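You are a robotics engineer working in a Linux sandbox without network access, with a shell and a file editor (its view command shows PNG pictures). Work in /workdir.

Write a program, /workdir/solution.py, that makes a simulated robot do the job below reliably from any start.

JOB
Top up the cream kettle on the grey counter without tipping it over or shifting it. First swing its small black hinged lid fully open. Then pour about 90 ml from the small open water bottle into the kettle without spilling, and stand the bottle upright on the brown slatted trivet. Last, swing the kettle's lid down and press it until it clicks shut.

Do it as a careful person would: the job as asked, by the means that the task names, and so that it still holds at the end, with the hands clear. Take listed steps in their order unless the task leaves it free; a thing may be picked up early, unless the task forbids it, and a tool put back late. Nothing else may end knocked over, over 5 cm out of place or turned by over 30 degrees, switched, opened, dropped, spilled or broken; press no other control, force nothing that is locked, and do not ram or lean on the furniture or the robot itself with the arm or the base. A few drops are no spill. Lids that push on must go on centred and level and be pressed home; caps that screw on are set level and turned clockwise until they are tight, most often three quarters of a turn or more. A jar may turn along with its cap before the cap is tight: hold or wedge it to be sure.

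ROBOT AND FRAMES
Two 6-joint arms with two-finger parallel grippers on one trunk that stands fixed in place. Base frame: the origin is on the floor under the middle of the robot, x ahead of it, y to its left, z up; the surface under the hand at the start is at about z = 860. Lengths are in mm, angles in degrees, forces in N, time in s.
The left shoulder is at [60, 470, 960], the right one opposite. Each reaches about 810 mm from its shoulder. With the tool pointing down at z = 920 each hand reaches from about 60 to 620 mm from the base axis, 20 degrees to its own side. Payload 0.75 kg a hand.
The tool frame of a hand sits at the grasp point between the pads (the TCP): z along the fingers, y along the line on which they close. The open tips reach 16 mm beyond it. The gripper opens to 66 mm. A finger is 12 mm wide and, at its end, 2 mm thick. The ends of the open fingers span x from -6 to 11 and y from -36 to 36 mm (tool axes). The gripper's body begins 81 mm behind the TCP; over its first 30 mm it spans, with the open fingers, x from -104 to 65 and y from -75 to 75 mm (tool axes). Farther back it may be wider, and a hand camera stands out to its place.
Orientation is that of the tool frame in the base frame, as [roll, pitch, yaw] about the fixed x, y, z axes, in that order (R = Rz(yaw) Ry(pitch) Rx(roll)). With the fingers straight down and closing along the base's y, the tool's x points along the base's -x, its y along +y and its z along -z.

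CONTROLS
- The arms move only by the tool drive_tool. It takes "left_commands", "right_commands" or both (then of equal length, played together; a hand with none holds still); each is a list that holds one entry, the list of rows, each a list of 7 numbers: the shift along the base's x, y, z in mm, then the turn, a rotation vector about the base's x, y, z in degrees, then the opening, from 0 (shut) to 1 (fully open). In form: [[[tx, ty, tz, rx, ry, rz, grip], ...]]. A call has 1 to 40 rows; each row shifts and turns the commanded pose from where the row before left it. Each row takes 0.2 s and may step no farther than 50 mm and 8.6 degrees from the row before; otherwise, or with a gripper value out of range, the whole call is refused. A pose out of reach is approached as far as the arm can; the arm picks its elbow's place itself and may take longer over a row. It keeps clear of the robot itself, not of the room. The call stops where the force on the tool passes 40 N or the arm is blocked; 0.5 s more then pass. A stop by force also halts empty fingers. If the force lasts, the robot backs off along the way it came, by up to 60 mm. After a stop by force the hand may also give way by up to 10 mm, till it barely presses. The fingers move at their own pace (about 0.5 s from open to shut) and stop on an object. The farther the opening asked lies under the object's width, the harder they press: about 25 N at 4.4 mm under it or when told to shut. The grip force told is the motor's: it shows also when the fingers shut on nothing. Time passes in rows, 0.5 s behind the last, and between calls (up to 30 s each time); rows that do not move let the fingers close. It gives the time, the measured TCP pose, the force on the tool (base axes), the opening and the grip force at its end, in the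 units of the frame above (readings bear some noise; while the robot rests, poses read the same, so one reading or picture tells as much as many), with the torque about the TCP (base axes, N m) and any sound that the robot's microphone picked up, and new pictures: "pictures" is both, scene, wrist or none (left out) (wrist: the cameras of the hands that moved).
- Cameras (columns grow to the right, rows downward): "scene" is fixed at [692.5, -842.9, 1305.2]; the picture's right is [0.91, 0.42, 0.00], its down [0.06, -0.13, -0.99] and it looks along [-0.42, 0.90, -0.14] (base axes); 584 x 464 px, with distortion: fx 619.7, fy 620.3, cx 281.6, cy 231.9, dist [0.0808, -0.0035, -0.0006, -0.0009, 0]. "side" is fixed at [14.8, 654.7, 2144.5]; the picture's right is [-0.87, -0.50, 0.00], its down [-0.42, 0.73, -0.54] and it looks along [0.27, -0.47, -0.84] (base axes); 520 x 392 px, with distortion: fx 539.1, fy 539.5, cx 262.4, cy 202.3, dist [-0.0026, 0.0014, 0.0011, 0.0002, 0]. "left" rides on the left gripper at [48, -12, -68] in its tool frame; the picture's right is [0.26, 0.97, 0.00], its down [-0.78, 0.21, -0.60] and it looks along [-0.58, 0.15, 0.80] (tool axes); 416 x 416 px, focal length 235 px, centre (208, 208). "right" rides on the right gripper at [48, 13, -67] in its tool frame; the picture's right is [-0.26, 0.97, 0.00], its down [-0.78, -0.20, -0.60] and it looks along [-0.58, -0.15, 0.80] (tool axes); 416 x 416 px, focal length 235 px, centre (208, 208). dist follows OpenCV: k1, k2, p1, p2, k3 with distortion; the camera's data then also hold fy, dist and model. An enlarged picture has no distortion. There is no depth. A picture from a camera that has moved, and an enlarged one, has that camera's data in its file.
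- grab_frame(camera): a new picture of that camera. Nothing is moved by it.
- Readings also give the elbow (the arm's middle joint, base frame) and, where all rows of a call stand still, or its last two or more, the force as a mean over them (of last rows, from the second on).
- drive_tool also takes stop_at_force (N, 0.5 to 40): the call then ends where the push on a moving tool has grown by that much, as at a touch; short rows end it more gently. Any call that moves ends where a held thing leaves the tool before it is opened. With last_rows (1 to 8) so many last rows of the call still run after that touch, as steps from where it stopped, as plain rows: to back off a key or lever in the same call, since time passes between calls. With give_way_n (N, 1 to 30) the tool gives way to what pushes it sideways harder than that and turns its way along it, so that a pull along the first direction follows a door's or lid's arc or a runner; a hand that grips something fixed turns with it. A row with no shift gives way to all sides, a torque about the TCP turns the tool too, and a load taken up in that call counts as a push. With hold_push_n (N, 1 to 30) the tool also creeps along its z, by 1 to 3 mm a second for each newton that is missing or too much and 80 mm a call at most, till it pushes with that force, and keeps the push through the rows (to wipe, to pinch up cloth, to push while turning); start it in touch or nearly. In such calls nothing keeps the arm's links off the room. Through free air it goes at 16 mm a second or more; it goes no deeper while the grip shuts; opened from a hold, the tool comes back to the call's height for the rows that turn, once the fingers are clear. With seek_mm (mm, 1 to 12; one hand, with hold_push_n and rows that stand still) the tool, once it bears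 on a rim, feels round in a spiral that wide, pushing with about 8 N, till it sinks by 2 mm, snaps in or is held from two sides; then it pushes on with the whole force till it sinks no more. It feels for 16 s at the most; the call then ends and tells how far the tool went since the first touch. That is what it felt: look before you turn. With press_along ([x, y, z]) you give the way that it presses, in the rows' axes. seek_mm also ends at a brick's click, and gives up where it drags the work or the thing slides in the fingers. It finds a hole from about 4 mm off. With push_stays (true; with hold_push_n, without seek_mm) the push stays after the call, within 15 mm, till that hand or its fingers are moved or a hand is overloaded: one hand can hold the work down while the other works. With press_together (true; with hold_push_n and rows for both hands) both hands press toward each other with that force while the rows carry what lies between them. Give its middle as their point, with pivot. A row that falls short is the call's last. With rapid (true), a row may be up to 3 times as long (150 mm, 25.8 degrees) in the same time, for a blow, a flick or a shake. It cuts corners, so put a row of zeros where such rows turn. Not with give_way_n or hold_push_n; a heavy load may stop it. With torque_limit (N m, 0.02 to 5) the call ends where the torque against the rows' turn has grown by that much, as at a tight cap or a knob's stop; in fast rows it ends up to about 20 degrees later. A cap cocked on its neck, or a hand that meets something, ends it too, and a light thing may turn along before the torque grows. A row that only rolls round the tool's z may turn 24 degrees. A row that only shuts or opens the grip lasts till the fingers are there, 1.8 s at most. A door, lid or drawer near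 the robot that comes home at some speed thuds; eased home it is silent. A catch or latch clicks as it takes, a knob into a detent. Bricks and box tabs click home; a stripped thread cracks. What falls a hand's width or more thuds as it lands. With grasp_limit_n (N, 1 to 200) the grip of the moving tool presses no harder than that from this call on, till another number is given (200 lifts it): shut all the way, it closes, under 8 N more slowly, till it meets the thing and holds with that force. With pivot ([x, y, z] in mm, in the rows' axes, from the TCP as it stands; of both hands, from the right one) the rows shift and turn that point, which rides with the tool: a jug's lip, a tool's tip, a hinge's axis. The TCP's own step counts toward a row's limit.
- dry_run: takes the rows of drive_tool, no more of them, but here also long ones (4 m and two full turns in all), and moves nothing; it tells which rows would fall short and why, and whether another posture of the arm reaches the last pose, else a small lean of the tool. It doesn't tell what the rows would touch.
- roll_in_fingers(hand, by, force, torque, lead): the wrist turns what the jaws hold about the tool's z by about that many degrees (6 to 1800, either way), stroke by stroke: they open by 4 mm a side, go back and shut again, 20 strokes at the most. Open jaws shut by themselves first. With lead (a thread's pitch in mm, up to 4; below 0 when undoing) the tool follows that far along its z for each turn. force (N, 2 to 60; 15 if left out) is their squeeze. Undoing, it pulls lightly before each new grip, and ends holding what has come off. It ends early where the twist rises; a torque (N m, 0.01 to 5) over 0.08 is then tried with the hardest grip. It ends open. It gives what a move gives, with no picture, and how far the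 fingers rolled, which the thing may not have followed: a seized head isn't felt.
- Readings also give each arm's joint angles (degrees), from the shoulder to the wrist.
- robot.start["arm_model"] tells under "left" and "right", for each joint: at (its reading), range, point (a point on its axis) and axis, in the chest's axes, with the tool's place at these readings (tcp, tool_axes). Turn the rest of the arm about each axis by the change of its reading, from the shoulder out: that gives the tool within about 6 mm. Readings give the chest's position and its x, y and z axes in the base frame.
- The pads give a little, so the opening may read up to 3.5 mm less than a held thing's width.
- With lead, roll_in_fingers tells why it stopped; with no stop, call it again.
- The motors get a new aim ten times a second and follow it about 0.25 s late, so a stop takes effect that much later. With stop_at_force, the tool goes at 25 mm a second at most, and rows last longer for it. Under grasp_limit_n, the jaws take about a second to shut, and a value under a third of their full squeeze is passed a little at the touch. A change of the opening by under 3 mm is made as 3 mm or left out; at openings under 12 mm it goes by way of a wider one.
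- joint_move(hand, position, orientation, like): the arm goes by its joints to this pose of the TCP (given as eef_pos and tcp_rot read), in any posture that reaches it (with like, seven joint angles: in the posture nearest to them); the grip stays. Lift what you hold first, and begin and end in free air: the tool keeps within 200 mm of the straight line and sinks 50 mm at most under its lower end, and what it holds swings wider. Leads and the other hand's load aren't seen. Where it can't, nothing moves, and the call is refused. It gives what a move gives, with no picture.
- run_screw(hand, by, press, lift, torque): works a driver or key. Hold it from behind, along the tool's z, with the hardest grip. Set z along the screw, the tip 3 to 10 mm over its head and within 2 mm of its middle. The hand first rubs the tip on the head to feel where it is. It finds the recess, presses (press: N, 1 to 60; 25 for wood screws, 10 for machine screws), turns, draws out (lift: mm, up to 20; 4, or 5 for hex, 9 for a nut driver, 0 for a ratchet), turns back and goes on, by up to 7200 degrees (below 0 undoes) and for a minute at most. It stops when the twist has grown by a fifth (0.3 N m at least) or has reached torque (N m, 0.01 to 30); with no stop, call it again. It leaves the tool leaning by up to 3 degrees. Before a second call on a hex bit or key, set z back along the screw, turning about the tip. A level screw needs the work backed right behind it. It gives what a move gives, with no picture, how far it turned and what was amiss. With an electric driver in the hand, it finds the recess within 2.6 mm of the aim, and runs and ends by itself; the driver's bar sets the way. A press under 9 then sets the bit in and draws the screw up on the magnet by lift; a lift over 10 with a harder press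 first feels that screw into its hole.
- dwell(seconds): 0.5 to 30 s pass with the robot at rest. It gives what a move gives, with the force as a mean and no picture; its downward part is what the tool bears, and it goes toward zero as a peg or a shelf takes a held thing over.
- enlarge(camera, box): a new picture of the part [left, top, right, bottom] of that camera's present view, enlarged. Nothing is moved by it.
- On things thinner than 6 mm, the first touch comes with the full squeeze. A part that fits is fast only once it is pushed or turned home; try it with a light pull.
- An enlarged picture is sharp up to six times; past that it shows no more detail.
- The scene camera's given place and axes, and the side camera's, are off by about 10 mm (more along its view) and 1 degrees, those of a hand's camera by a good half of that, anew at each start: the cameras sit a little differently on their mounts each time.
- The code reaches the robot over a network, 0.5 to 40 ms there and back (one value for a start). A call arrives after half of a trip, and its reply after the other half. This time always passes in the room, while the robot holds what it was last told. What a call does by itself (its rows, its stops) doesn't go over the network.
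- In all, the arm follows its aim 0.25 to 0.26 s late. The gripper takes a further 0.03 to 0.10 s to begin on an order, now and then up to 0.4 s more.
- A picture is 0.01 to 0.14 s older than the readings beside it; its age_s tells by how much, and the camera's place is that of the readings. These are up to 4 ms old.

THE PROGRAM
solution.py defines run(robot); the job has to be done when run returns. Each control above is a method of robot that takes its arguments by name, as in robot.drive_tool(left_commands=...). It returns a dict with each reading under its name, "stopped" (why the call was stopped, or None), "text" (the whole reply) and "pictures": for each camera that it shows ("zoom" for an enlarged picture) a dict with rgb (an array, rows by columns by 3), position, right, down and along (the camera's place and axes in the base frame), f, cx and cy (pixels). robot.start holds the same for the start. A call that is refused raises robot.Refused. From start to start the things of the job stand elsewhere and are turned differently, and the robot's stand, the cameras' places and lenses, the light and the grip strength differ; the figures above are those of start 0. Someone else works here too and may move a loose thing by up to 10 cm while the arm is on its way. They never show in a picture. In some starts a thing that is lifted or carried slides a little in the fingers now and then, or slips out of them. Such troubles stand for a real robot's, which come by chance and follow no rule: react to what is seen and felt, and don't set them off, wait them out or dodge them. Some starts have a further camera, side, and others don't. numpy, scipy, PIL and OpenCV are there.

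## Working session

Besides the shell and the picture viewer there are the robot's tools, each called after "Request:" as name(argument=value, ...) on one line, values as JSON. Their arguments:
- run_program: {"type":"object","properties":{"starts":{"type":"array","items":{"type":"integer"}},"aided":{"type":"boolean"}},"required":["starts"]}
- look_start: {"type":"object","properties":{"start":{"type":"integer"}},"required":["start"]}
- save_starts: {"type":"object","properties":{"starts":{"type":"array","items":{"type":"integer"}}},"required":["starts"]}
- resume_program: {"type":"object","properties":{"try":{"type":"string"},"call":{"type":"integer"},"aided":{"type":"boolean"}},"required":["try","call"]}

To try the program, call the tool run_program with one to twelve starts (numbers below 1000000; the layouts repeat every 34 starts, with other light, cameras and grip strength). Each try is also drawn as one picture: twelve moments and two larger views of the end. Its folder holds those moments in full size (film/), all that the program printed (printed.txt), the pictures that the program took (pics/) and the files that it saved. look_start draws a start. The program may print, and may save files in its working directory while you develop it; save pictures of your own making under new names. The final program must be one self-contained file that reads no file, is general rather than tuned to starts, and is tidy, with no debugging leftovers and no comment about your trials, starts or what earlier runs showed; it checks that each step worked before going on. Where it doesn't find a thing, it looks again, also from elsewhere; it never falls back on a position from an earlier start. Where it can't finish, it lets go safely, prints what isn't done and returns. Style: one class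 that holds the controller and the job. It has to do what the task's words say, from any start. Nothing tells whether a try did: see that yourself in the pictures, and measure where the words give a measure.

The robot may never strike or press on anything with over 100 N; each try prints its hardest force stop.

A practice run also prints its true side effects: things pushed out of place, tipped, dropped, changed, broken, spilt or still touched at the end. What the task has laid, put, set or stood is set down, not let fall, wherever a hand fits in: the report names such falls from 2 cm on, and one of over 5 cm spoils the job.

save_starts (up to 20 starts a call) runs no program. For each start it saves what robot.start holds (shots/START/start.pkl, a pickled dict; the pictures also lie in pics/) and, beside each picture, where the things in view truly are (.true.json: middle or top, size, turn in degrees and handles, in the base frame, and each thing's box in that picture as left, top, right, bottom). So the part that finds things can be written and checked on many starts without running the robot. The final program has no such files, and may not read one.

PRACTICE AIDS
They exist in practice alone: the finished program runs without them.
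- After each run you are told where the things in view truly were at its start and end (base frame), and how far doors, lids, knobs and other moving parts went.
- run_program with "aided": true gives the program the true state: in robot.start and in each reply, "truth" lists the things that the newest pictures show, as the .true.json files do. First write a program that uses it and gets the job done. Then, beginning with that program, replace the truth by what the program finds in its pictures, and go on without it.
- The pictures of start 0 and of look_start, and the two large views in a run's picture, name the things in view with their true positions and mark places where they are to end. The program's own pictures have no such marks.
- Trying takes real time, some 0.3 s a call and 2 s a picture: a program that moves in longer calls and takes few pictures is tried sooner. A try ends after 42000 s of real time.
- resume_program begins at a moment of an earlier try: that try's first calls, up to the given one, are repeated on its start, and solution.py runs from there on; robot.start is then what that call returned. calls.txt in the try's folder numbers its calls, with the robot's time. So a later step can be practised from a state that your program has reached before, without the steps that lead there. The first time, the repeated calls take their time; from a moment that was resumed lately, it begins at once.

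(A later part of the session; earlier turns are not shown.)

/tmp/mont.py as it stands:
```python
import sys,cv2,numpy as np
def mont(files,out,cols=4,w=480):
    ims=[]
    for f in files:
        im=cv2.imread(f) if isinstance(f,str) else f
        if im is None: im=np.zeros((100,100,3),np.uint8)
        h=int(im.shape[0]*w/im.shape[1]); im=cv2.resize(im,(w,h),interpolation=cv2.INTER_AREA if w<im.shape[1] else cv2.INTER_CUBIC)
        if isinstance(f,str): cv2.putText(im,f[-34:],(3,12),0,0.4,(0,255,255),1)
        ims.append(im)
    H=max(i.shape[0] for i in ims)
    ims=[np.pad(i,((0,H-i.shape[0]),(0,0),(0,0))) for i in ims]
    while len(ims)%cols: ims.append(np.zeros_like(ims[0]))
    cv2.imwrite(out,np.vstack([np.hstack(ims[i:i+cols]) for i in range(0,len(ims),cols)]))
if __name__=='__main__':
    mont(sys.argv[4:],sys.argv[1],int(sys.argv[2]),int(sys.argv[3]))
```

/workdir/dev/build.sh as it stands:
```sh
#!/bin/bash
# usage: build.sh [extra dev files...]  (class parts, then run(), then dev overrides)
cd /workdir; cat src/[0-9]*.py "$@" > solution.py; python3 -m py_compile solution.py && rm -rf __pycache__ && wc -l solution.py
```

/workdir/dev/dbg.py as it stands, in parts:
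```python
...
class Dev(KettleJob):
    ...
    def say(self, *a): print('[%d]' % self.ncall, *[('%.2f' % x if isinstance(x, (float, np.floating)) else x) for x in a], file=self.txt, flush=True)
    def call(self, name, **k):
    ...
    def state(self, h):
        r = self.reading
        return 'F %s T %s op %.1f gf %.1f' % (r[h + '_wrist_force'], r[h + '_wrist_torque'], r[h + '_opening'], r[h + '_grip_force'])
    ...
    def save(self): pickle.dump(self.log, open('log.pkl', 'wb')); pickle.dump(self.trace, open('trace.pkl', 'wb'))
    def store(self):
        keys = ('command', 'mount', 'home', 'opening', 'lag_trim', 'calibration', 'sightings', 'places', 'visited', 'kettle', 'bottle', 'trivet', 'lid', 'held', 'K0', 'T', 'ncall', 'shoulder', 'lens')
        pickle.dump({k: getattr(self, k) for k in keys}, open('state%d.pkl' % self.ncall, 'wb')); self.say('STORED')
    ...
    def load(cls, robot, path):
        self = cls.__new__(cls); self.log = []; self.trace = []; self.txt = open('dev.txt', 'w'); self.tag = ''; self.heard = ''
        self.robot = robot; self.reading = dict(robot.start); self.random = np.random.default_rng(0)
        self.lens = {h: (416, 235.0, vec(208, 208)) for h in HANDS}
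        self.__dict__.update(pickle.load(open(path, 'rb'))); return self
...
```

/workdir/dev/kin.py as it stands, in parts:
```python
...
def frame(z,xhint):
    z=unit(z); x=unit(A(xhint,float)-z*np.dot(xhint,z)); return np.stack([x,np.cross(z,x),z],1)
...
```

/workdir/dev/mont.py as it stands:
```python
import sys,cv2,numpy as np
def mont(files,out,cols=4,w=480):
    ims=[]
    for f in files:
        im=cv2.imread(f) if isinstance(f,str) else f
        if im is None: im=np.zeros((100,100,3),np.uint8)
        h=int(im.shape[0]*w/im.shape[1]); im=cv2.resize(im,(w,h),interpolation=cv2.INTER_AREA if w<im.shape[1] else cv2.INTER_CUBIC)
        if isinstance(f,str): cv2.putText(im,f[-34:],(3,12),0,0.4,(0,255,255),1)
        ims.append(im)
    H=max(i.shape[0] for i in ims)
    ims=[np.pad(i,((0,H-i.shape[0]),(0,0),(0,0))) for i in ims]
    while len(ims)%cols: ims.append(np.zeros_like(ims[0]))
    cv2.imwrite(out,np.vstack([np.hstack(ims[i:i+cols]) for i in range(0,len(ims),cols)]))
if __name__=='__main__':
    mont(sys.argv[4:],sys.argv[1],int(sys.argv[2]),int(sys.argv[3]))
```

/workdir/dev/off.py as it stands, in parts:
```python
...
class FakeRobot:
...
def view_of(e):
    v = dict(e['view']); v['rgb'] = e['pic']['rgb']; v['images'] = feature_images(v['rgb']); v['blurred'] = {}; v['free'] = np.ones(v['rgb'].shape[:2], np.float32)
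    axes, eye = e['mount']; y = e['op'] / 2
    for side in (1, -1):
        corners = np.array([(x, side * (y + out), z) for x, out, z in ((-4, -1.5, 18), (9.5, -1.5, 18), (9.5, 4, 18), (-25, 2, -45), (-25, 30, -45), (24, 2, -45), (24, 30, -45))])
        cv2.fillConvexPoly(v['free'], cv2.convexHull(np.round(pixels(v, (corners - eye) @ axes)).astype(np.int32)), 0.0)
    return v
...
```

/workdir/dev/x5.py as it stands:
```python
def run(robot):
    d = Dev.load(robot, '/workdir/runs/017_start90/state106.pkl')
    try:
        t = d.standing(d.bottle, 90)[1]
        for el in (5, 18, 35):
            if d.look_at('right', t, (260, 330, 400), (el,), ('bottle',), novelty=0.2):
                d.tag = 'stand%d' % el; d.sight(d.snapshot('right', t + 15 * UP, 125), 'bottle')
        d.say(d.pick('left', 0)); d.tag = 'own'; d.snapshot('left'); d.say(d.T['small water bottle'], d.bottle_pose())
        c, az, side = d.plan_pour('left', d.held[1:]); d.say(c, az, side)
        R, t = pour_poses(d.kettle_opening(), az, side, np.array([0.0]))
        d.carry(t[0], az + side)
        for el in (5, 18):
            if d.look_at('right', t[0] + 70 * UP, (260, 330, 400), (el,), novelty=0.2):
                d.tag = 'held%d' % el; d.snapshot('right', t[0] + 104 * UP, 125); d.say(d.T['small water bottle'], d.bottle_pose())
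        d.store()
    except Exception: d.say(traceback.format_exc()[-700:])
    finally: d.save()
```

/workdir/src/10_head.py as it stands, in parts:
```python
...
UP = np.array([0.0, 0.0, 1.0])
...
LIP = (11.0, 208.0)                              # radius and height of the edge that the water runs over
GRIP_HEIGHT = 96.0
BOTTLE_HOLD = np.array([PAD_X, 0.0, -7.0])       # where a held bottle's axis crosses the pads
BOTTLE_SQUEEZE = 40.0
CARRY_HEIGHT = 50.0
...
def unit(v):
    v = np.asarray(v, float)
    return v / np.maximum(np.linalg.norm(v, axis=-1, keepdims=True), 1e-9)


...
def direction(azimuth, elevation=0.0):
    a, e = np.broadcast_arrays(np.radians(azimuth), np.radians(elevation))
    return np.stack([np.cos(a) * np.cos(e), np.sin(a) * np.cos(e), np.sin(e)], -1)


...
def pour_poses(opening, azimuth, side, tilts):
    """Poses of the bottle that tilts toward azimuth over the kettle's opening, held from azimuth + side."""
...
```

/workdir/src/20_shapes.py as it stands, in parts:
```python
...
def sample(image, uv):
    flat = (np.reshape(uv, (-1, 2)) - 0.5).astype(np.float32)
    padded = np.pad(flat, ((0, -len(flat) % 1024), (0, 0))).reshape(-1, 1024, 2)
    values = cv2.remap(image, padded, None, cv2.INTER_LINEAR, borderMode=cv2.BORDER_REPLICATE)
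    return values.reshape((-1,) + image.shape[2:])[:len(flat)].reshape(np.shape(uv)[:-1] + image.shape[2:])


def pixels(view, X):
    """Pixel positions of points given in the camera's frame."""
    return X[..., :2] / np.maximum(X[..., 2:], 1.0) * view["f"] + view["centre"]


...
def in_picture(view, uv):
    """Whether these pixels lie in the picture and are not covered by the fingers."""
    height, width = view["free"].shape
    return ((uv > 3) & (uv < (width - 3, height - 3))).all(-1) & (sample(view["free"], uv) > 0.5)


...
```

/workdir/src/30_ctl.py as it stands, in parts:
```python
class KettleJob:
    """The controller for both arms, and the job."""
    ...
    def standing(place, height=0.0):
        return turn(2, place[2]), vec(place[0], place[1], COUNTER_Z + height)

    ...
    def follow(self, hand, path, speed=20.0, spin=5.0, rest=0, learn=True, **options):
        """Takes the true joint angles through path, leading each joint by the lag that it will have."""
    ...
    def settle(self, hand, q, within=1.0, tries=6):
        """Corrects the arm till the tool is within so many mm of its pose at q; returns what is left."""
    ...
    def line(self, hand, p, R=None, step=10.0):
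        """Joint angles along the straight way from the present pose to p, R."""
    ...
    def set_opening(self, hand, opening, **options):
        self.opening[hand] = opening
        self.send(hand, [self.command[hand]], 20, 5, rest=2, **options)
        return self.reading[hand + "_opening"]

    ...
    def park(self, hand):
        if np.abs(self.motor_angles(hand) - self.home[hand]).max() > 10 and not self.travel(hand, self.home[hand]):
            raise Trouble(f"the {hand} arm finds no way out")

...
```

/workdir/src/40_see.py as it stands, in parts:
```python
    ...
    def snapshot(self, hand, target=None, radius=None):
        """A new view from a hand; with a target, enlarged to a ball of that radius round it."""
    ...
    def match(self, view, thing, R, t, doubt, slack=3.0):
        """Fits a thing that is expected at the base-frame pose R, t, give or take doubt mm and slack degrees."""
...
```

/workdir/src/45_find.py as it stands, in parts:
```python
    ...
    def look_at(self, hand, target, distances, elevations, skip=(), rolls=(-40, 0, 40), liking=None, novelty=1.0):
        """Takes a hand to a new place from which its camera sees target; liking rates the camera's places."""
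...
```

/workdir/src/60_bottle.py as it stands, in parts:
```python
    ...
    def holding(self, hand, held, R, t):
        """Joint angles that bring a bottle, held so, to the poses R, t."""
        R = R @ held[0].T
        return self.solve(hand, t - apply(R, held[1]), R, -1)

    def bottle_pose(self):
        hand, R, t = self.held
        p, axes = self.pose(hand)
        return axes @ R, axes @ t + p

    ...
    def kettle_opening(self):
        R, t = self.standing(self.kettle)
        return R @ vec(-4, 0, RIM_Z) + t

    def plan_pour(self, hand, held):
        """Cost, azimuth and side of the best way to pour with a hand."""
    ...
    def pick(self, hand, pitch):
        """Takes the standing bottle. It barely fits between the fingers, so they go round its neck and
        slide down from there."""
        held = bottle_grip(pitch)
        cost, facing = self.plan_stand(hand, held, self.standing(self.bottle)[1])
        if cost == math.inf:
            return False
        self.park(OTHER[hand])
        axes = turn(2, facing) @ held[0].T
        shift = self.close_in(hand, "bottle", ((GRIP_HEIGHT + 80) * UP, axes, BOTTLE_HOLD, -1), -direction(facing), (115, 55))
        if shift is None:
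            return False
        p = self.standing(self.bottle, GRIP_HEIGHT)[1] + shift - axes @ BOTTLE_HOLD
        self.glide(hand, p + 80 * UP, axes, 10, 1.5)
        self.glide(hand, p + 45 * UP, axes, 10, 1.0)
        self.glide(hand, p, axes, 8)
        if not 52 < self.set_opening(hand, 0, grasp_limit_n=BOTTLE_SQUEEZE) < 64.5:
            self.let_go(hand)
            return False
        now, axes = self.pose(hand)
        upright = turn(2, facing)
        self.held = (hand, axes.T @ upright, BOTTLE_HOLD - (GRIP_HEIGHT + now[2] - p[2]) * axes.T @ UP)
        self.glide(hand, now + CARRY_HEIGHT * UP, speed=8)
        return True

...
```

```bash
cd /workdir; tail -22 runs/018_start90/calls.txt | cut -c1-220; cat > /tmp/tr.py <<'E'
import pickle,sys,numpy as np
np.set_printoptions(suppress=True, linewidth=200, precision=1)
for e in pickle.load(open(sys.argv[1]+'/trace.pkl','rb')):
    if int(sys.argv[2])<=e['n']<=int(sys.argv[3]): print(e['n'],'%.1f'%e['t'],e['hand'][0],e['tag'],e['pose'][0],e['q'],'lag',(e['q']-e['cmd']),e['F'],e['op'],e['stopped'] or '')
E
python3 /tmp/tr.py runs/018_start90 122 140; ls runs/018_start90/pics | tail -12
```

```text
117 154.8 s joint_move
118 156.3 s joint_move
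119 157.9 s joint_move
120 158.8 s drive_tool
121 158.8 s grab_frame
122 161.0 s drive_tool
123 161.8 s drive_tool
124 161.8 s grab_frame
125 163.7 s drive_tool
126 164.5 s drive_tool
127 166.0 s drive_tool
128 166.7 s drive_tool
129 167.4 s drive_tool
130 168.1 s drive_tool
131 168.8 s drive_tool
132 170.5 s drive_tool
133 172.3 s drive_tool
134 173.0 s drive_tool
135 175.2 s drive_tool
136 177.9 s drive_tool
137 180.7 s drive_tool
138 180.7 s grab_frame
122 161.0 l close_in [ 347.2  200.8 1036.5] [-20.2  -3.5 142.1  59.5 -65.7 -35.7] lag [ 0.   0.2  0.6  0.3 -0.1 -0.2] [-10.0, 6.5, 0.4] 66.0 
123 161.8 l close_in [ 347.5  200.9 1037.7] [-20.3  -3.9 142.1  59.4 -65.1 -35.7] lag [-0.3  1.4  0.6  0.2  0.5 -0.2] [-1.0, 1.7, -10.5] 66.0 
125 163.7 l pick [ 364.4  150.7 1037.6] [-28.9   2.  134.8  52.1 -59.8 -33.7] lag [ 0.2  0.1  0.7  0.7  0.  -0.6] [-9.1, 7.7, 0.9] 66.0 
126 164.5 l pick [ 365.2  149.8 1039.2] [-29.1   2.1 134.6  51.6 -59.9 -33. ] lag [ 0.2  0.1  0.7  0.5  0.4 -0.5] [-10.1, 5.6, 3.7] 66.0 
127 166.0 l pick [ 363.9  148.4 1005.5] [-29.4   8.1 136.1  48.5 -64.8 -26.4] lag [-0.  -0.  -0.1  0.4  0.7 -0.4] [0.1, -2.3, 6.3] 66.0 
128 166.7 l pick [ 364.2  148.9 1003.1] [-29.2   8.6 136.2  48.5 -65.3 -26.1] lag [-0.2  0.3 -0.2 -0.   0.3 -0.1] [1.5, -3.8, 6.4] 66.0 
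129 167.4 l pick [ 363.4  149.8 1003.4] [-29.2   8.2 136.4  48.5 -65.1 -26.1] lag [-0.3  1.8 -0.  -0.1 -0.   0.4] [10.4, -5.6, -7.9] 66.0 
130 168.1 l pick [ 363.9  150.1 1003.1] [-29.2   8.1 136.5  48.5 -64.6 -26.6] lag [-0.4  1.6  0.7 -0.2  0.3  0.2] [-1.9, 2.2, -10.2] 66.0 
131 168.8 l pick [ 364.6  150.4 1004.3] [-29.    8.1 136.3  48.6 -64.8 -26.2] lag [-0.3  0.1  0.8 -0.2  0.7 -0.1] [-8.9, 3.2, 2.5] 66.0 
132 170.5 l pick [364.6 148.5 961.1] [-29.4  16.7 136.8  45.6 -71.  -19.2] lag [-0.1 -0.4 -0.2  0.2  1.3 -0.8] [2.4, -0.4, 6.0] 66.0 
133 172.3 l pick [364.8 148.7 960.8] [-29.4  17.1 136.9  45.2 -71.6 -18.7] lag [-0.1 -0.1 -0.2 -0.2  0.7 -0.3] [2.3, -0.5, 6.3] 52.0 
134 173.0 l pick [364.7 148.8 960.8] [-29.4  17.1 136.9  45.1 -71.6 -18.7] lag [-0.1 -0.1 -0.1 -0.1  0.6 -0.3] [2.0, 0.0, 6.5] 52.0 
135 175.2 l pick [364.9 148.7 960.9] [-29.4  17.1 136.9  45.1 -71.6 -18.7] lag [-0.1 -0.1 -0.1 -0.1  0.7 -0.3] [-2.2, 1.9, 2.8] 66.0 
136 177.9 l pick [ 364.3  149.6 1042.2] [-29.4   1.7 134.8  50.9 -59.8 -32.9] lag [-0.1  1.7  0.9 -0.2 -0.1  0.2] [-1.3, 0.7, -11.1] 66.0 
137 180.7 l pick [ 330.9  243.3 1042.1] [-10.8  -8.7 147.1  67.2 -71.7 -38.4] lag [ 0.   1.3 -0.1  0.2  0.5 -0.1] [10.8, -5.0, -4.3] 66.0 
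133_zoom.json
133_zoom.png
135_zoom.json
135_zoom.png
137_zoom.json
137_zoom.png
146_left.json
146_left.png
150_left.json
150_left.png
166_left.json
166_left.png
```

```bash
cd /workdir; P=runs/018_start90/pics; python3 dev/mont.py /tmp/m.png 3 416 $P/133_zoom.png $P/135_zoom.png $P/137_zoom.png $P/146_left.png $P/150_left.png $P/166_left.png
```

```text
(no output)
```

View /tmp/m.png

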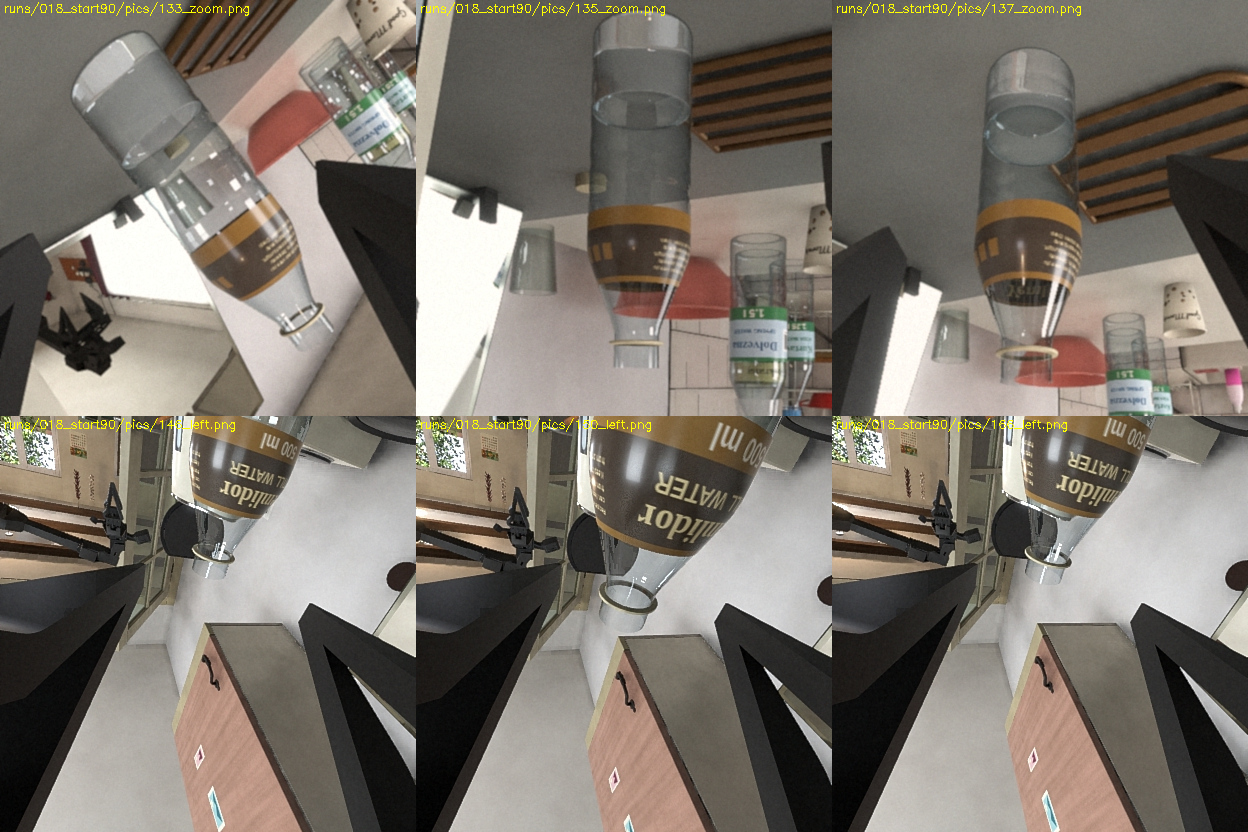

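```bash
cd /workdir; sed -i 's/^BOTTLE_SQUEEZE = 40.0/BOTTLE_SQUEEZE = 20.0/' src/10_head.py; sed -i 's/if not 52 < self.set_opening/if not 46 < self.set_opening/' src/60_bottle.py
python3 - <<'E'
p='/workdir/dev/x5.py'; s=open(p).read()
s='''def so(self, hand, opening, **o):
    if o.get('grasp_limit_n') == BOTTLE_SQUEEZE:
        for f in (4, 8, 12, 16):
            KettleJob.set_opening(self, hand, 0, grasp_limit_n=f); self.call('dwell', seconds=1.0); self.say(f, self.state(hand))
    return KettleJob.set_opening(self, hand, opening, **o)
Dev.set_opening = so
'''+s.replace("for el in (5, 18, 35)","for el in (18,)")
open(p,'w').write(s)
E
dev/build.sh dev/dbg.py dev/x5.py
```

```text
1594 solution.py
```

Request:
resume_program(try="017_start90", call=106, aided=true)

```text
start 90: the program ran to its end; ended at 193 s after 42 calls; force stops 0; side effects: water small is still touched; picture: runs/019_start90/film.png
truly, at the start (base frame, mm): kettle lid middle [435.0, -45.0, 1059.0], turned to -0.0 degrees (shut 0.0, open 82.0); small water bottle middle [364.0, 156.0, 964.0], turned 170.0 degrees; kettle middle [435.0, -73.0, 958.0], turned -89.0 degrees; metal trivet middle [308.0, 282.0, 864.0], turned 178.0 degrees; paper cup middle [360.0, 650.0, 890.0], turned 0.0 degrees; coffee cup middle [526.0, -510.0, 888.0], turned -110.0 degrees; coffee pot middle [489.0, -672.0, 918.0], turned -110.0 degrees; bottle cap middle [500.0, 785.0, 1159.0], turned -10.0 degrees; plastic beaker middle [500.0, 785.0, 1145.0], turned 5.0 degrees; bottle cap middle [550.0, 380.0, 867.0], turned 0.0 degrees; right hot plate heat dial middle [603.0, -565.0, 903.0], turned to 210.0 degrees (shut 210.0, open 0.0); tall water bottle middle [500.0, 785.0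, 1006.0], turned -10.0 degrees; left hot plate heat dial middle [603.0, -335.0, 903.0], turned to 210.0 degrees (shut 210.0, open 0.0)
truly, at the end (base frame, mm): kettle lid middle [434.0, -93.0, 1116.0], turned to 81.9 degrees (shut 0.0, open 82.0); small water bottle middle [534.0, 84.0, 1110.0], turned -158.0 degrees; kettle middle [433.0, -71.0, 958.0], turned -88.0 degrees; metal trivet middle [308.0, 282.0, 864.0], turned 178.0 degrees; tea tin lid middle [775.0, 100.0, 979.0], turned -90.0 degrees; standing mirror middle [746.0, 273.0, 1084.0], turned -92.0 degrees; kettle switch middle [338.0, -99.0, 882.0], turned to 0.0 degrees (shut 0.0, open 14.0); tea tin middle [775.0, 100.0, 921.0], turned -90.0 degrees; kettle base middle [766.0, -96.0, 871.0], turned 60.0 degrees; bottle cap middle [550.0, 380.0, 867.0], turned 0.0 degrees
truly, parts that move: kettle lid turns from 0 (shut) to 82 (open) degrees: -0 at the start, -0 to 81.9 on the way, 81.9 at the end; right hot plate heat dial turns from 210 (shut) to 0 (open) degrees: 210 at the start, 210 to 210 on the way, 210 at the end; left hot plate heat dial turns from 210 (shut) to 0 (open) degrees: 210 at the start, 210 to 210 on the way, 210 at the end; kettle switch turns from 0 (shut) to 14 (open) degrees: 0 at the start, 0 to 0 on the way, 0 at the end; pale wall cupboard door turns from 0 (shut) to 100 (open) degrees: 0 at the start, 0 to 0 on the way, 0 at the end; wide glazed door handle turns from 0 (shut) to 35 (open) degrees: -0 at the start, -0 to -0 on the way, -0 at the end
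```

```bash
cd /workdir; cat runs/019_start90/dev.txt | cut -c1-700; ls runs/019_start90/pics | tail -12
```

```text
[109]  rec r b q0.71/99 mis 6 pre [7. 2. 2.] err [-2.3  1.5  0. ] 
[118]  rec l b q0.59/64 mis 2 pre [ 2. -2.  1.] err [-1.8  0.9  0. ] 
[121]  rec l b q0.61/57 mis 1 pre [ 0. -0.  1.] err [-1.6  0.7  0. ] 
[121] close_in [ 0.2 -0.3  0.7]
[132] 4 F [1.3, -1.1, 6.8] T [0.47, 0.17, 0.03] op 56.0 gf 6.1
[134] 8 F [1.7, -0.9, 6.0] T [0.52, 0.13, 0.04] op 56.0 gf 5.3
[136] 12 F [3.7, -0.3, 1.3] T [-0.26, -0.1, -0.15] op 55.2 gf 10.0
[138] 16 F [3.1, -0.9, 2.4] T [-0.1, -0.02, -0.11] op 54.5 gf 14.1
[140] pick True F [-1.4, 0.9, -12.3] T [-0.48, -0.15, -0.13] op 54.0 gf 18.3
[140] True
[141] {'name': 'small water bottle', 'centre': [361.0, 156.0, 1014.0], 'size': [62.0, 62.0, 208.0], 'yaw': 171.0, 'tilt': 1, 'foot_top_z': [910.0, 1119.0]} (array([[ 0.3,  0.9, -0. ],
       [-0.9,  0.3,  0. ],
       [ 0. ,  0. ,  1. ]]), array([360.7, 155.7, 911.2]))
[141] 3.82 -129.71 90.00
[142] carry True F [-13.4, 12.6, -4.1] T [-0.29, -0.37, -0.05] op 54.0 gf 18.0
[144] {'name': 'small water bottle', 'centre': [534.0, 85.0, 1110.0], 'size': [62.0, 62.0, 208.0], 'yaw': -158.0, 'tilt': 0, 'foot_top_z': [1006.0, 1214.0]} (array([[ 0.8,  0.6,  0. ],
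       [-0.6,  0.8, -0. ],
       [-0. , -0. ,  1. ]]), array([ 532.3,   85.3, 1007.9]))
[148] {'name': 'small water bottle', 'centre': [534.0, 84.0, 1110.0], 'size': [62.0, 62.0, 208.0], 'yaw': -158.0, 'tilt': 0, 'foot_top_z': [1006.0, 1214.0]} (array([[ 0.8,  0.6,  0. ],
       [-0.6,  0.8, -0. ],
       [-0. , -0. ,  1. ]]), array([ 532.5,   84.5, 1008.4]))
[148] STORED
133_zoom.json
133_zoom.png
144_left.json
144_left.png
147_left.json
147_left.png
170_left.json
170_left.png
173_zoom.json
173_zoom.png
178_zoom.json
178_zoom.png
```

```bash
cd /workdir; P=runs/019_start90/pics; python3 dev/mont.py /tmp/m.png 3 416 $P/170_left.png $P/173_zoom.png $P/178_zoom.png; ls runs/019_start90
```

```text
calls.txt
dev.txt
film
film.png
log.pkl
pics
printed.txt
solution.py
state148.pkl
trace.pkl
```

View /tmp/m.png

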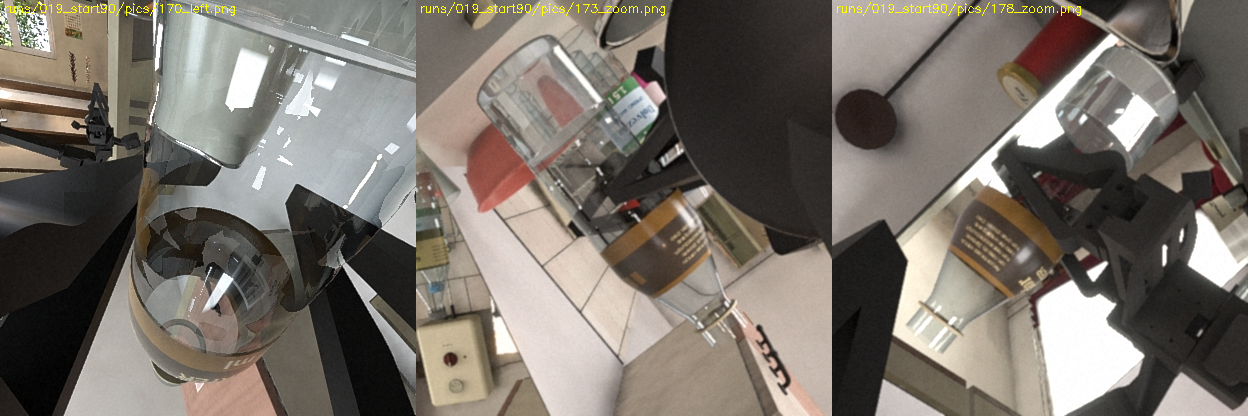

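```bash
cd /workdir; cat > dev/x6.py <<'E'
def run(robot):
    d = Dev.load(robot, '/workdir/runs/019_start90/state148.pkl')
    try:
        held = d.held[1:]
        c, az, side = d.plan_pour('left', held)
        O = d.kettle_opening()
        def go(a, b, within=1.0):
            tilts = np.linspace(a, b, int(abs(b - a) / 3) + 2)[1:]
            path = d.holding('left', held, *pour_poses(O, az, side, tilts))
            d.follow('left', path, 12, 4); d.settle('left', path[-1], within)
        d.park('right'); go(0, 70)
        mid = d.bottle_pose()[1] + 150 * d.bottle_pose()[0][:, 2]
        d.look_at('right', mid, (300, 360, 420), (15, 25), ('kettle',), novelty=0, liking=lambda eye: 40 * np.abs(unit(eye - mid) @ direction(az + 90)))
        last = 70
        for tilt in (70, 80, 84, 86, 87, 88, 89, 90, 91):
            go(last, tilt); last = tilt
            for k in range(2):
                d.tag = 'tilt%d' % tilt; d.snapshot('right', mid - 20 * UP, 150); T = d.T['small water bottle']
                R, t = d.bottle_pose()
                d.say(tilt, 't', d.reading['t'], 'est', math.degrees(math.acos(R[2, 2])), t + 104 * R[:, 2], T['centre'], T['tilt'], T['foot_top_z'], d.state('left'))
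                d.call('dwell', seconds=3)
        go(last, 0); d.store()
        mid = d.bottle_pose()[1] + 40 * UP
        for el in (20, 30, 40):
            if d.look_at('right', mid, (260, 330, 400), (el,), novelty=0.3):
                d.tag = 'held%d' % el; d.snapshot('right', mid + 64 * UP, 125)
    except Exception: d.say(traceback.format_exc()[-700:])
    finally: d.save()
E
dev/build.sh dev/dbg.py dev/x6.py
```

```text
1599 solution.py
```

Request:
resume_program(try="019_start90", call=148, aided=true)

```text
start 90: the program ran to its end; ended at 327 s after 106 calls; force stops 0; side effects: water small is still touched; picture: runs/020_start90/film.png
truly, at the start (base frame, mm): kettle lid middle [435.0, -45.0, 1059.0], turned to -0.0 degrees (shut 0.0, open 82.0); small water bottle middle [364.0, 156.0, 964.0], turned 170.0 degrees; kettle middle [435.0, -73.0, 958.0], turned -89.0 degrees; metal trivet middle [308.0, 282.0, 864.0], turned 178.0 degrees; paper cup middle [360.0, 650.0, 890.0], turned 0.0 degrees; coffee cup middle [526.0, -510.0, 888.0], turned -110.0 degrees; coffee pot middle [489.0, -672.0, 918.0], turned -110.0 degrees; bottle cap middle [500.0, 785.0, 1159.0], turned -10.0 degrees; plastic beaker middle [500.0, 785.0, 1145.0], turned 5.0 degrees; bottle cap middle [550.0, 380.0, 867.0], turned 0.0 degrees; right hot plate heat dial middle [603.0, -565.0, 903.0], turned to 210.0 degrees (shut 210.0, open 0.0); tall water bottle middle [500.0, 785.0, 1006.0], turned -10.0 degrees; left hot plate heat dial middle [603.0, -335.0, 903.0], turned to 210.0 degrees (shut 210.0, open 0.0)
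truly, at the end (base frame, mm): kettle lid middle [434.0, -93.0, 1116.0], turned to 81.9 degrees (shut 0.0, open 82.0); small water bottle middle [533.0, 89.0, 1115.0], turned -155.0 degrees; kettle middle [433.0, -71.0, 958.0], turned -88.0 degrees; metal trivet middle [308.0, 282.0, 864.0], turned 178.0 degrees; tea tin lid middle [775.0, 100.0, 979.0], turned -90.0 degrees; standing mirror middle [746.0, 273.0, 1084.0], turned -92.0 degrees; tea tin middle [775.0, 100.0, 921.0], turned -90.0 degrees; kettle switch middle [338.0, -99.0, 882.0], turned to 0.0 degrees (shut 0.0, open 14.0); kettle base middle [766.0, -96.0, 871.0], turned 60.0 degrees; bottle cap middle [550.0, 380.0, 867.0], turned 0.0 degrees
truly, parts that move: kettle lid turns from 0 (shut) to 82 (open) degrees: -0 at the start, -0 to 81.9 on the way, 81.9 at the end; right hot plate heat dial turns from 210 (shut) to 0 (open) degrees: 210 at the start, 210 to 210 on the way, 210 at the end; left hot plate heat dial turns from 210 (shut) to 0 (open) degrees: 210 at the start, 210 to 210 on the way, 210 at the end; kettle switch turns from 0 (shut) to 14 (open) degrees: 0 at the start, 0 to 0 on the way, 0 at the end; pale wall cupboard door turns from 0 (shut) to 100 (open) degrees: 0 at the start, 0 to 0 on the way, 0 at the end
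```

```bash
cd /workdir; cat runs/020_start90/dev.txt | cut -c1-250; ls runs/020_start90/pics | tail -44 | grep png | tr '\n' ' '
```

```text
[162] 70 t 210.30 est 69.78 [ 500.9   47.7 1094. ] [502.0, 51.0, 1094.0] 70 [1019.0, 1168.0] F [-13.1, 10.4, -2.5] T [-0.17, -0.01, 0.06] op 53.2 gf 18.5
[164] 70 t 213.90 est 69.74 [ 501.4   47.3 1095.1] [502.0, 50.0, 1095.0] 70 [1020.0, 1169.0] F [-9.7, 7.6, -1.0] T [-0.09, -0.01, 0.05] op 53.2 gf 19.3
[173] 80 t 223.40 est 79.46 [ 503.4   50.6 1094.5] [505.0, 54.0, 1094.0] 79 [1035.0, 1154.0] F [-12.2, 12.6, -2.9] T [-0.27, -0.41, 0.01] op 53.2 gf 18.6
[175] 80 t 227.00 est 79.39 [ 503.9   50.  1095. ] [505.0, 53.0, 1095.0] 79 [1036.0, 1154.0] F [-9.5, 10.3, -2.1] T [-0.18, -0.31, 0.04] op 53.2 gf 18.8
[184] 84 t 236.50 est 83.70 [ 501.1   50.4 1098.9] [502.0, 54.0, 1099.0] 84 [1047.0, 1151.0] F [10.8, -12.5, -4.9] T [-0.39, -0.29, 0.09] op 53.2 gf 18.9
[186] 84 t 240.00 est 83.80 [ 500.8   51.  1098.8] [502.0, 54.0, 1099.0] 84 [1047.0, 1151.0] F [9.1, -10.7, -5.7] T [-0.32, -0.18, 0.12] op 53.2 gf 18.7
[191] 86 t 246.20 est 86.14 [ 503.    50.  1099.7] [504.0, 53.0, 1100.0] 86 [1052.0, 1148.0] F [-1.7, 1.4, 1.1] T [-0.39, -0.29, 0.09] op 53.2 gf 19.6
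[193] 86 t 249.70 est 86.37 [ 502.6   49.9 1098.3] [504.0, 53.0, 1099.0] 86 [1051.0, 1146.0] F [-3.0, 1.4, 1.3] T [-0.29, -0.26, 0.07] op 53.2 gf 19.2
[202] 87 t 258.70 est 86.74 [ 503.3   51.9 1102.7] [505.0, 55.0, 1103.0] 87 [1056.0, 1150.0] F [12.4, -10.3, -4.6] T [0.06, 0.03, -0.04] op 53.2 gf 19.2
[204] 87 t 262.30 est 86.65 [ 502.9   52.5 1103.4] [504.0, 56.0, 1104.0] 87 [1057.0, 1150.0] F [10.8, -9.2, -5.8] T [0.07, 0.11, -0.02] op 53.2 gf 18.8
[209] 88 t 268.50 est 87.78 [ 503.    50.1 1101.8] [504.0, 54.0, 1102.0] 88 [1057.0, 1147.0] F [1.1, -1.3, 0.5] T [-0.32, -0.34, 0.06] op 53.2 gf 18.7
[211] 88 t 272.00 est 87.78 [ 503.1   50.3 1101. ] [504.0, 54.0, 1101.0] 88 [1056.0, 1146.0] F [-1.0, -1.2, -1.3] T [-0.28, -0.26, 0.04] op 53.2 gf 18.9
[218] 89 t 279.80 est 89.06 [ 503.    49.9 1102.3] [504.0, 53.0, 1103.0] 89 [1060.0, 1145.0] F [-0.3, 0.4, 3.5] T [0.14, 0.21, -0.06] op 53.2 gf 18.7
[220] 89 t 283.30 est 89.18 [ 502.7   49.6 1100.5] [504.0, 53.0, 1101.0] 89 [1058.0, 1144.0] F [-2.9, 3.4, 2.6] T [0.15, 0.16, -0.09] op 53.2 gf 19.4
[226] 90 t 290.30 est 89.99 [ 503.    50.2 1103.9] [504.0, 54.0, 1104.0] 90 [1063.0, 1145.0] F [3.5, -1.5, 5.2] T [0.35, 0.37, -0.11] op 53.2 gf 18.6
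[228] 90 t 293.80 est 90.00 [ 503.    50.4 1101.8] [504.0, 54.0, 1102.0] 90 [1061.0, 1143.0] F [-0.2, 0.7, 4.1] T [0.3, 0.35, -0.12] op 53.2 gf 19.2
[237] 91 t 303.10 est 91.33 [ 502.1   49.4 1106.9] [503.0, 53.0, 1107.0] 91 [1064.0, 1150.0] F [-3.4, 1.9, -3.4] T [-0.09, -0.03, 0.06] op 53.2 gf 18.8
[239] 91 t 306.60 est 91.37 [ 502.5   49.4 1107.5] [504.0, 53.0, 1108.0] 91 [1065.0, 1151.0] F [-2.4, 1.6, -3.0] T [-0.23, -0.18, 0.07] op 53.2 gf 19.1
[247] STORED
[254] look_at FAILED
179_zoom.png 194_zoom.png 197_zoom.png 206_zoom.png 209_zoom.png 218_zoom.png 221_zoom.png 226_zoom.png 228_zoom.png 238_zoom.png 240_zoom.png 246_zoom.png 248_zoom.png 255_zoom.png 258_zoom.png 264_zoom.png 266_zoom.png 276_zoom.png 278_zoom.png 289_zoom.png 294_zoom.png 
```

```bash
cd /workdir; P=runs/020_start90/pics; python3 dev/mont.py /tmp/m.png 4 340 $P/218_zoom.png $P/228_zoom.png $P/240_zoom.png $P/248_zoom.png $P/255_zoom.png $P/276_zoom.png $P/289_zoom.png $P/294_zoom.png
```

```text
(no output)
```

View /tmp/m.png

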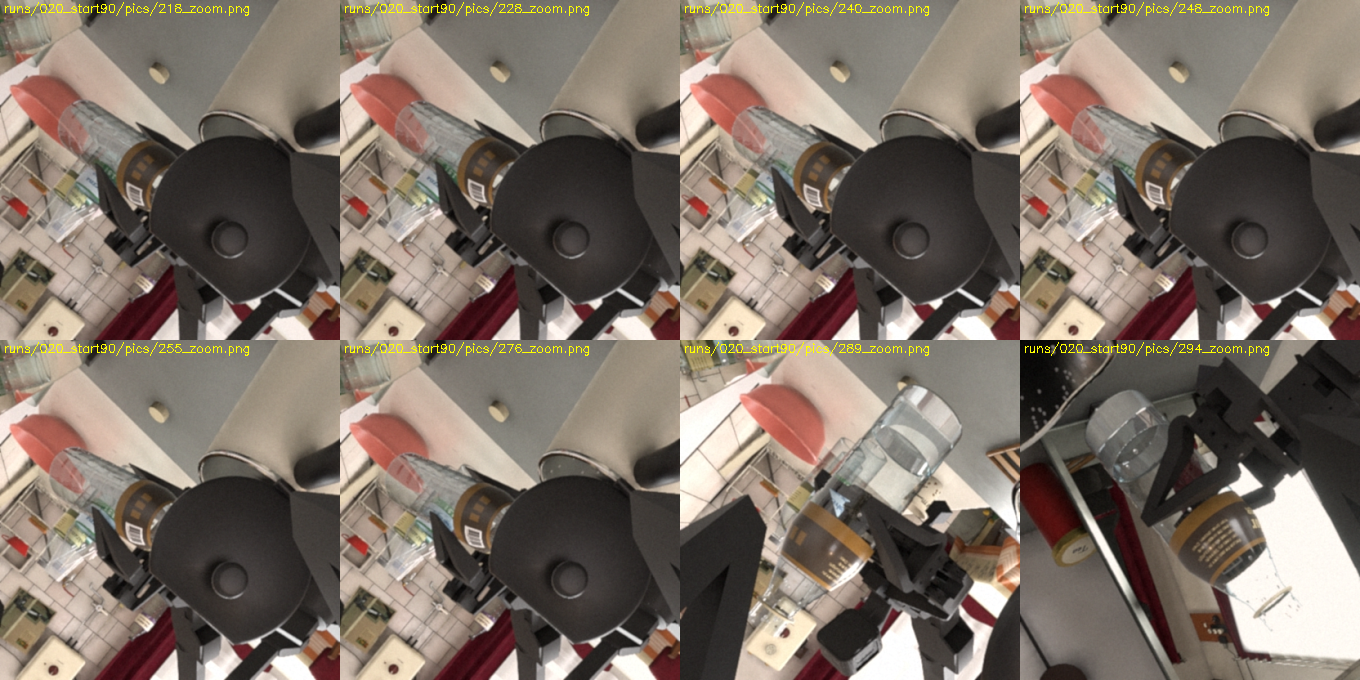

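```bash
cd /workdir; cat > /tmp/l1.py <<'E'
exec(open('/workdir/dev/off.py').read()); sys.path.insert(0,'/workdir/dev'); from mont import mont
d=KettleJob(FakeRobot(22)); ims=[]
for run in ('018_start90','019_start90','020_start90'):
  for e in pickle.load(open(f'/workdir/runs/{run}/log.pkl','rb')):
    if not e['tag'].startswith(('stand','held')): continue
    v=view_of(e)
    if e['held']:
        h,R,t=e['held']; p,A=e['poses'][h]; R,t=A@R,A@t+p
    else: R,t=d.standing(e['bottle'])
    fit=d.match(v,'bottle',R,t,12)
    print(run,e['tag'],fit and (round(fit['quality'],2),fit['support']))
    if not fit: continue
    # upright rectified picture through the plane of the axis
    eye=-fit['R'].T@fit['t']; u=unit(np.cross(UP,eye))
    a,z=np.meshgrid(np.arange(-45,45,.33),np.arange(130,-25,-.33))
    P=a[...,None]*u+z[...,None]*UP
    im=sample(v['rgb'].astype(np.float32),pixels(v,P@fit['R'].T+fit['t']))
    im=np.clip((im-im.mean())*1.5+120,0,255).astype(np.uint8)[...,::-1].copy()
    for zz in range(0,130,10): cv2.line(im,(0,int((130-zz)/.33)),(22 if zz%50==0 else 10,int((130-zz)/.33)),(0,255,0),1)
    cv2.putText(im,run[:3]+e['tag'],(60,14),0,.5,(0,255,255),1)
    ims.append(im)
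mont(ims,'/tmp/m.png',5,273)
E
python3 /tmp/l1.py
```

```text
018_start90 stand5 (0.64, 86.60901641845703)
018_start90 stand18 (0.75, 105.48390197753906)
018_start90 stand35 (0.67, 92.74581909179688)
019_start90 stand18 (0.72, 100.45924377441406)
019_start90 held5 (0.55, 77.32881164550781)
019_start90 held18 (0.61, 82.54972076416016)
020_start90 held20 None
020_start90 held30 (0.6, 84.3384780883789)
```

View /tmp/m.png

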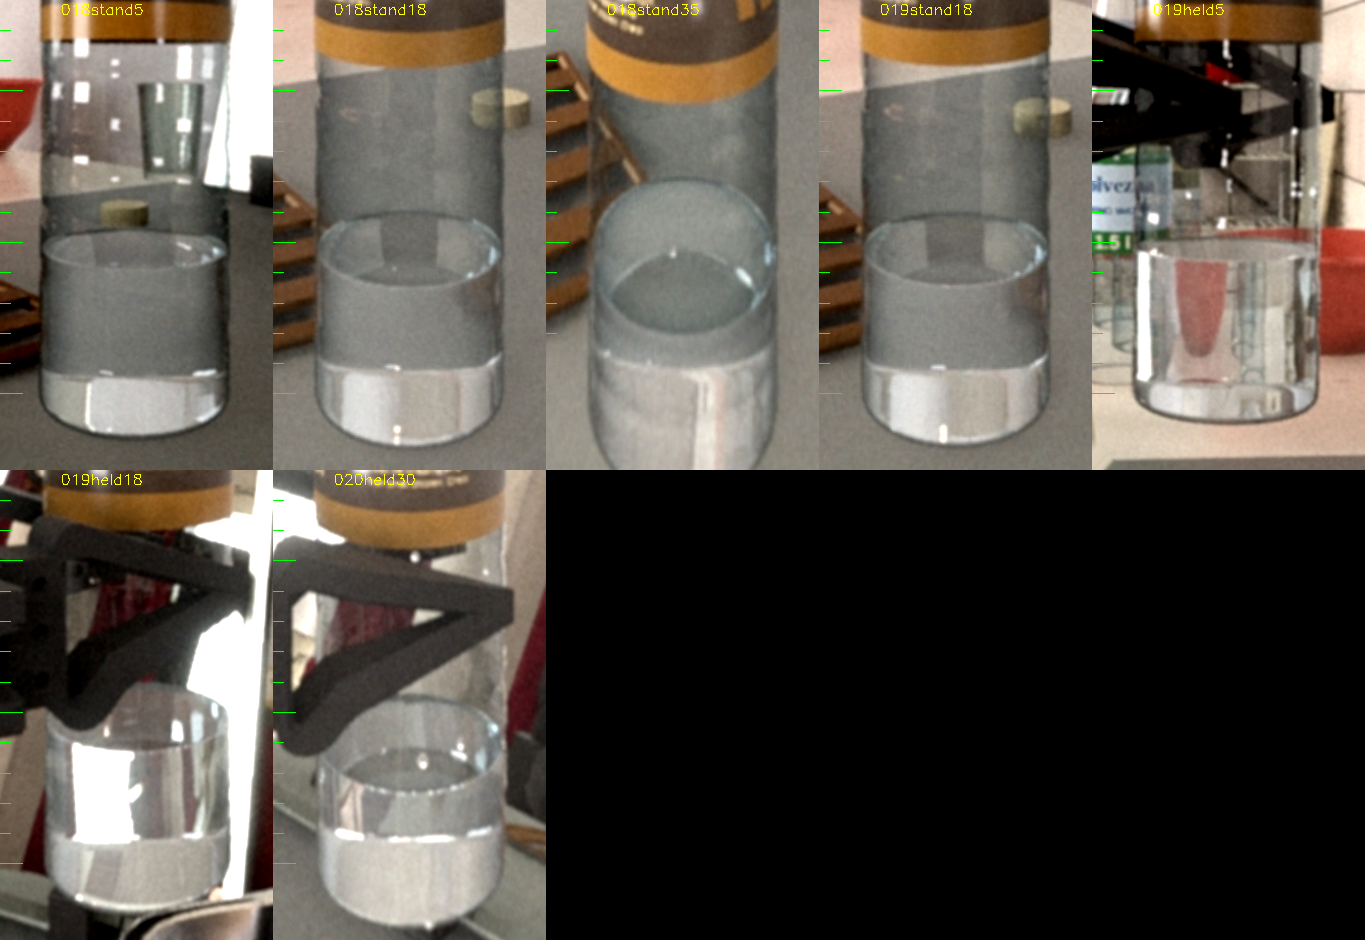

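```bash
cd /workdir; cat >> src/20_shapes.py <<'E'


def level_scores(view, R, t):
    """How plainly the rim of a water surface shows at each of LEVELS, for a bottle at pose R, t in the
    camera's frame. Refraction adds other arcs, so the near and the far half of the rim both count."""
    smooth = cv2.GaussianBlur(np.sqrt(np.asarray(view["rgb"], np.float32).mean(2) + 10), (0, 0), 0.9)
    gy, gx = np.gradient(smooth)
    tensor = cv2.GaussianBlur(np.dstack([gx * gx, gx * gy, gy * gy]), (0, 0), 1.0)
    up = view["axes"][2]
    across = unit(np.cross(up, t))
    halves = []
    for side in (1, -1):
        angles = np.radians(np.linspace(18, 162, 50))[:, None]
        rim = WATER_RADIUS * (np.cos(angles) * across + side * np.sin(angles) * np.cross(up, across))
        uv = pixels(view, t + LEVELS[:, None, None] * R[:, 2] + rim)
        u, v = np.moveaxis(unit(np.gradient(uv, axis=1)), -1, 0)
        xx, xy, yy = np.moveaxis(sample(tensor, uv), -1, 0)
        aligned = ((xx - yy) * (v * v - u * u) - 4 * xy * u * v) / (xx + yy + 2 * np.median(xx + yy) + 0.002)
        halves.append((aligned * in_picture(view, uv)).mean(1))
    return np.mean(halves, 0) + np.min(halves, 0)
E
python3 - <<'E'
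p='/workdir/src/10_head.py'; s=open(p).read()
s=s.replace("GRIP_HEIGHT = 96.0","WATER_RADIUS = 30.0\nLEVELS = np.arange(4.0, 112.0, 0.25)             # water levels that can be read, below the label\nGRIP_HEIGHT = 96.0")
open(p,'w').write(s)
E
cat > /tmp/l2.py <<'E'
exec(open('/workdir/dev/off.py').read()); sys.path.insert(0,'/workdir/dev'); from mont import mont
from scipy.signal import find_peaks
d=KettleJob(FakeRobot(22)); ims=[]
for run in sys.argv[1:]:
  for e in pickle.load(open(f'/workdir/runs/{run}/log.pkl','rb')):
    if not e['tag'].startswith(('stand','held')): continue
    v=view_of(e)
    if e['held']:
        h,R,t=e['held']; p,A=e['poses'][h]; R,t=A@R,A@t+p
    else: R,t=d.standing(e['bottle'])
    fit=d.match(v,'bottle',R,t,12)
    if not fit: print(run,e['tag'],None); continue
    s=level_scores(v,fit['R'],fit['t']); k=find_peaks(s,distance=12)[0]; k=k[np.argsort(-s[k])[:3]]
    print(run,e['tag'],'%.2f'%fit['quality'],[(LEVELS[i].item(),round(s[i].item(),2)) for i in k])
E
python3 /tmp/l2.py 018_start90 019_start90 020_start90
```

```text
018_start90 stand5 0.64 [(48.25, 0.83), (68.25, 0.26), (64.5, 0.25)]
018_start90 stand18 0.75 [(49.25, 1.19), (22.0, 0.44), (99.25, 0.12)]
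018_start90 stand35 0.67 [(49.25, 1.0), (92.25, 0.43), (42.75, 0.29)]
019_start90 stand18 0.72 [(49.0, 1.23), (97.25, 0.38), (23.25, 0.34)]
019_start90 held5 0.55 [(48.25, 0.39), (101.0, 0.25), (84.25, 0.15)]
019_start90 held18 0.61 [(49.75, 0.59), (85.75, 0.24), (107.75, 0.18)]
020_start90 held20 None
020_start90 held30 0.60 [(83.75, 0.54), (41.5, 0.53), (107.0, 0.47)]
```

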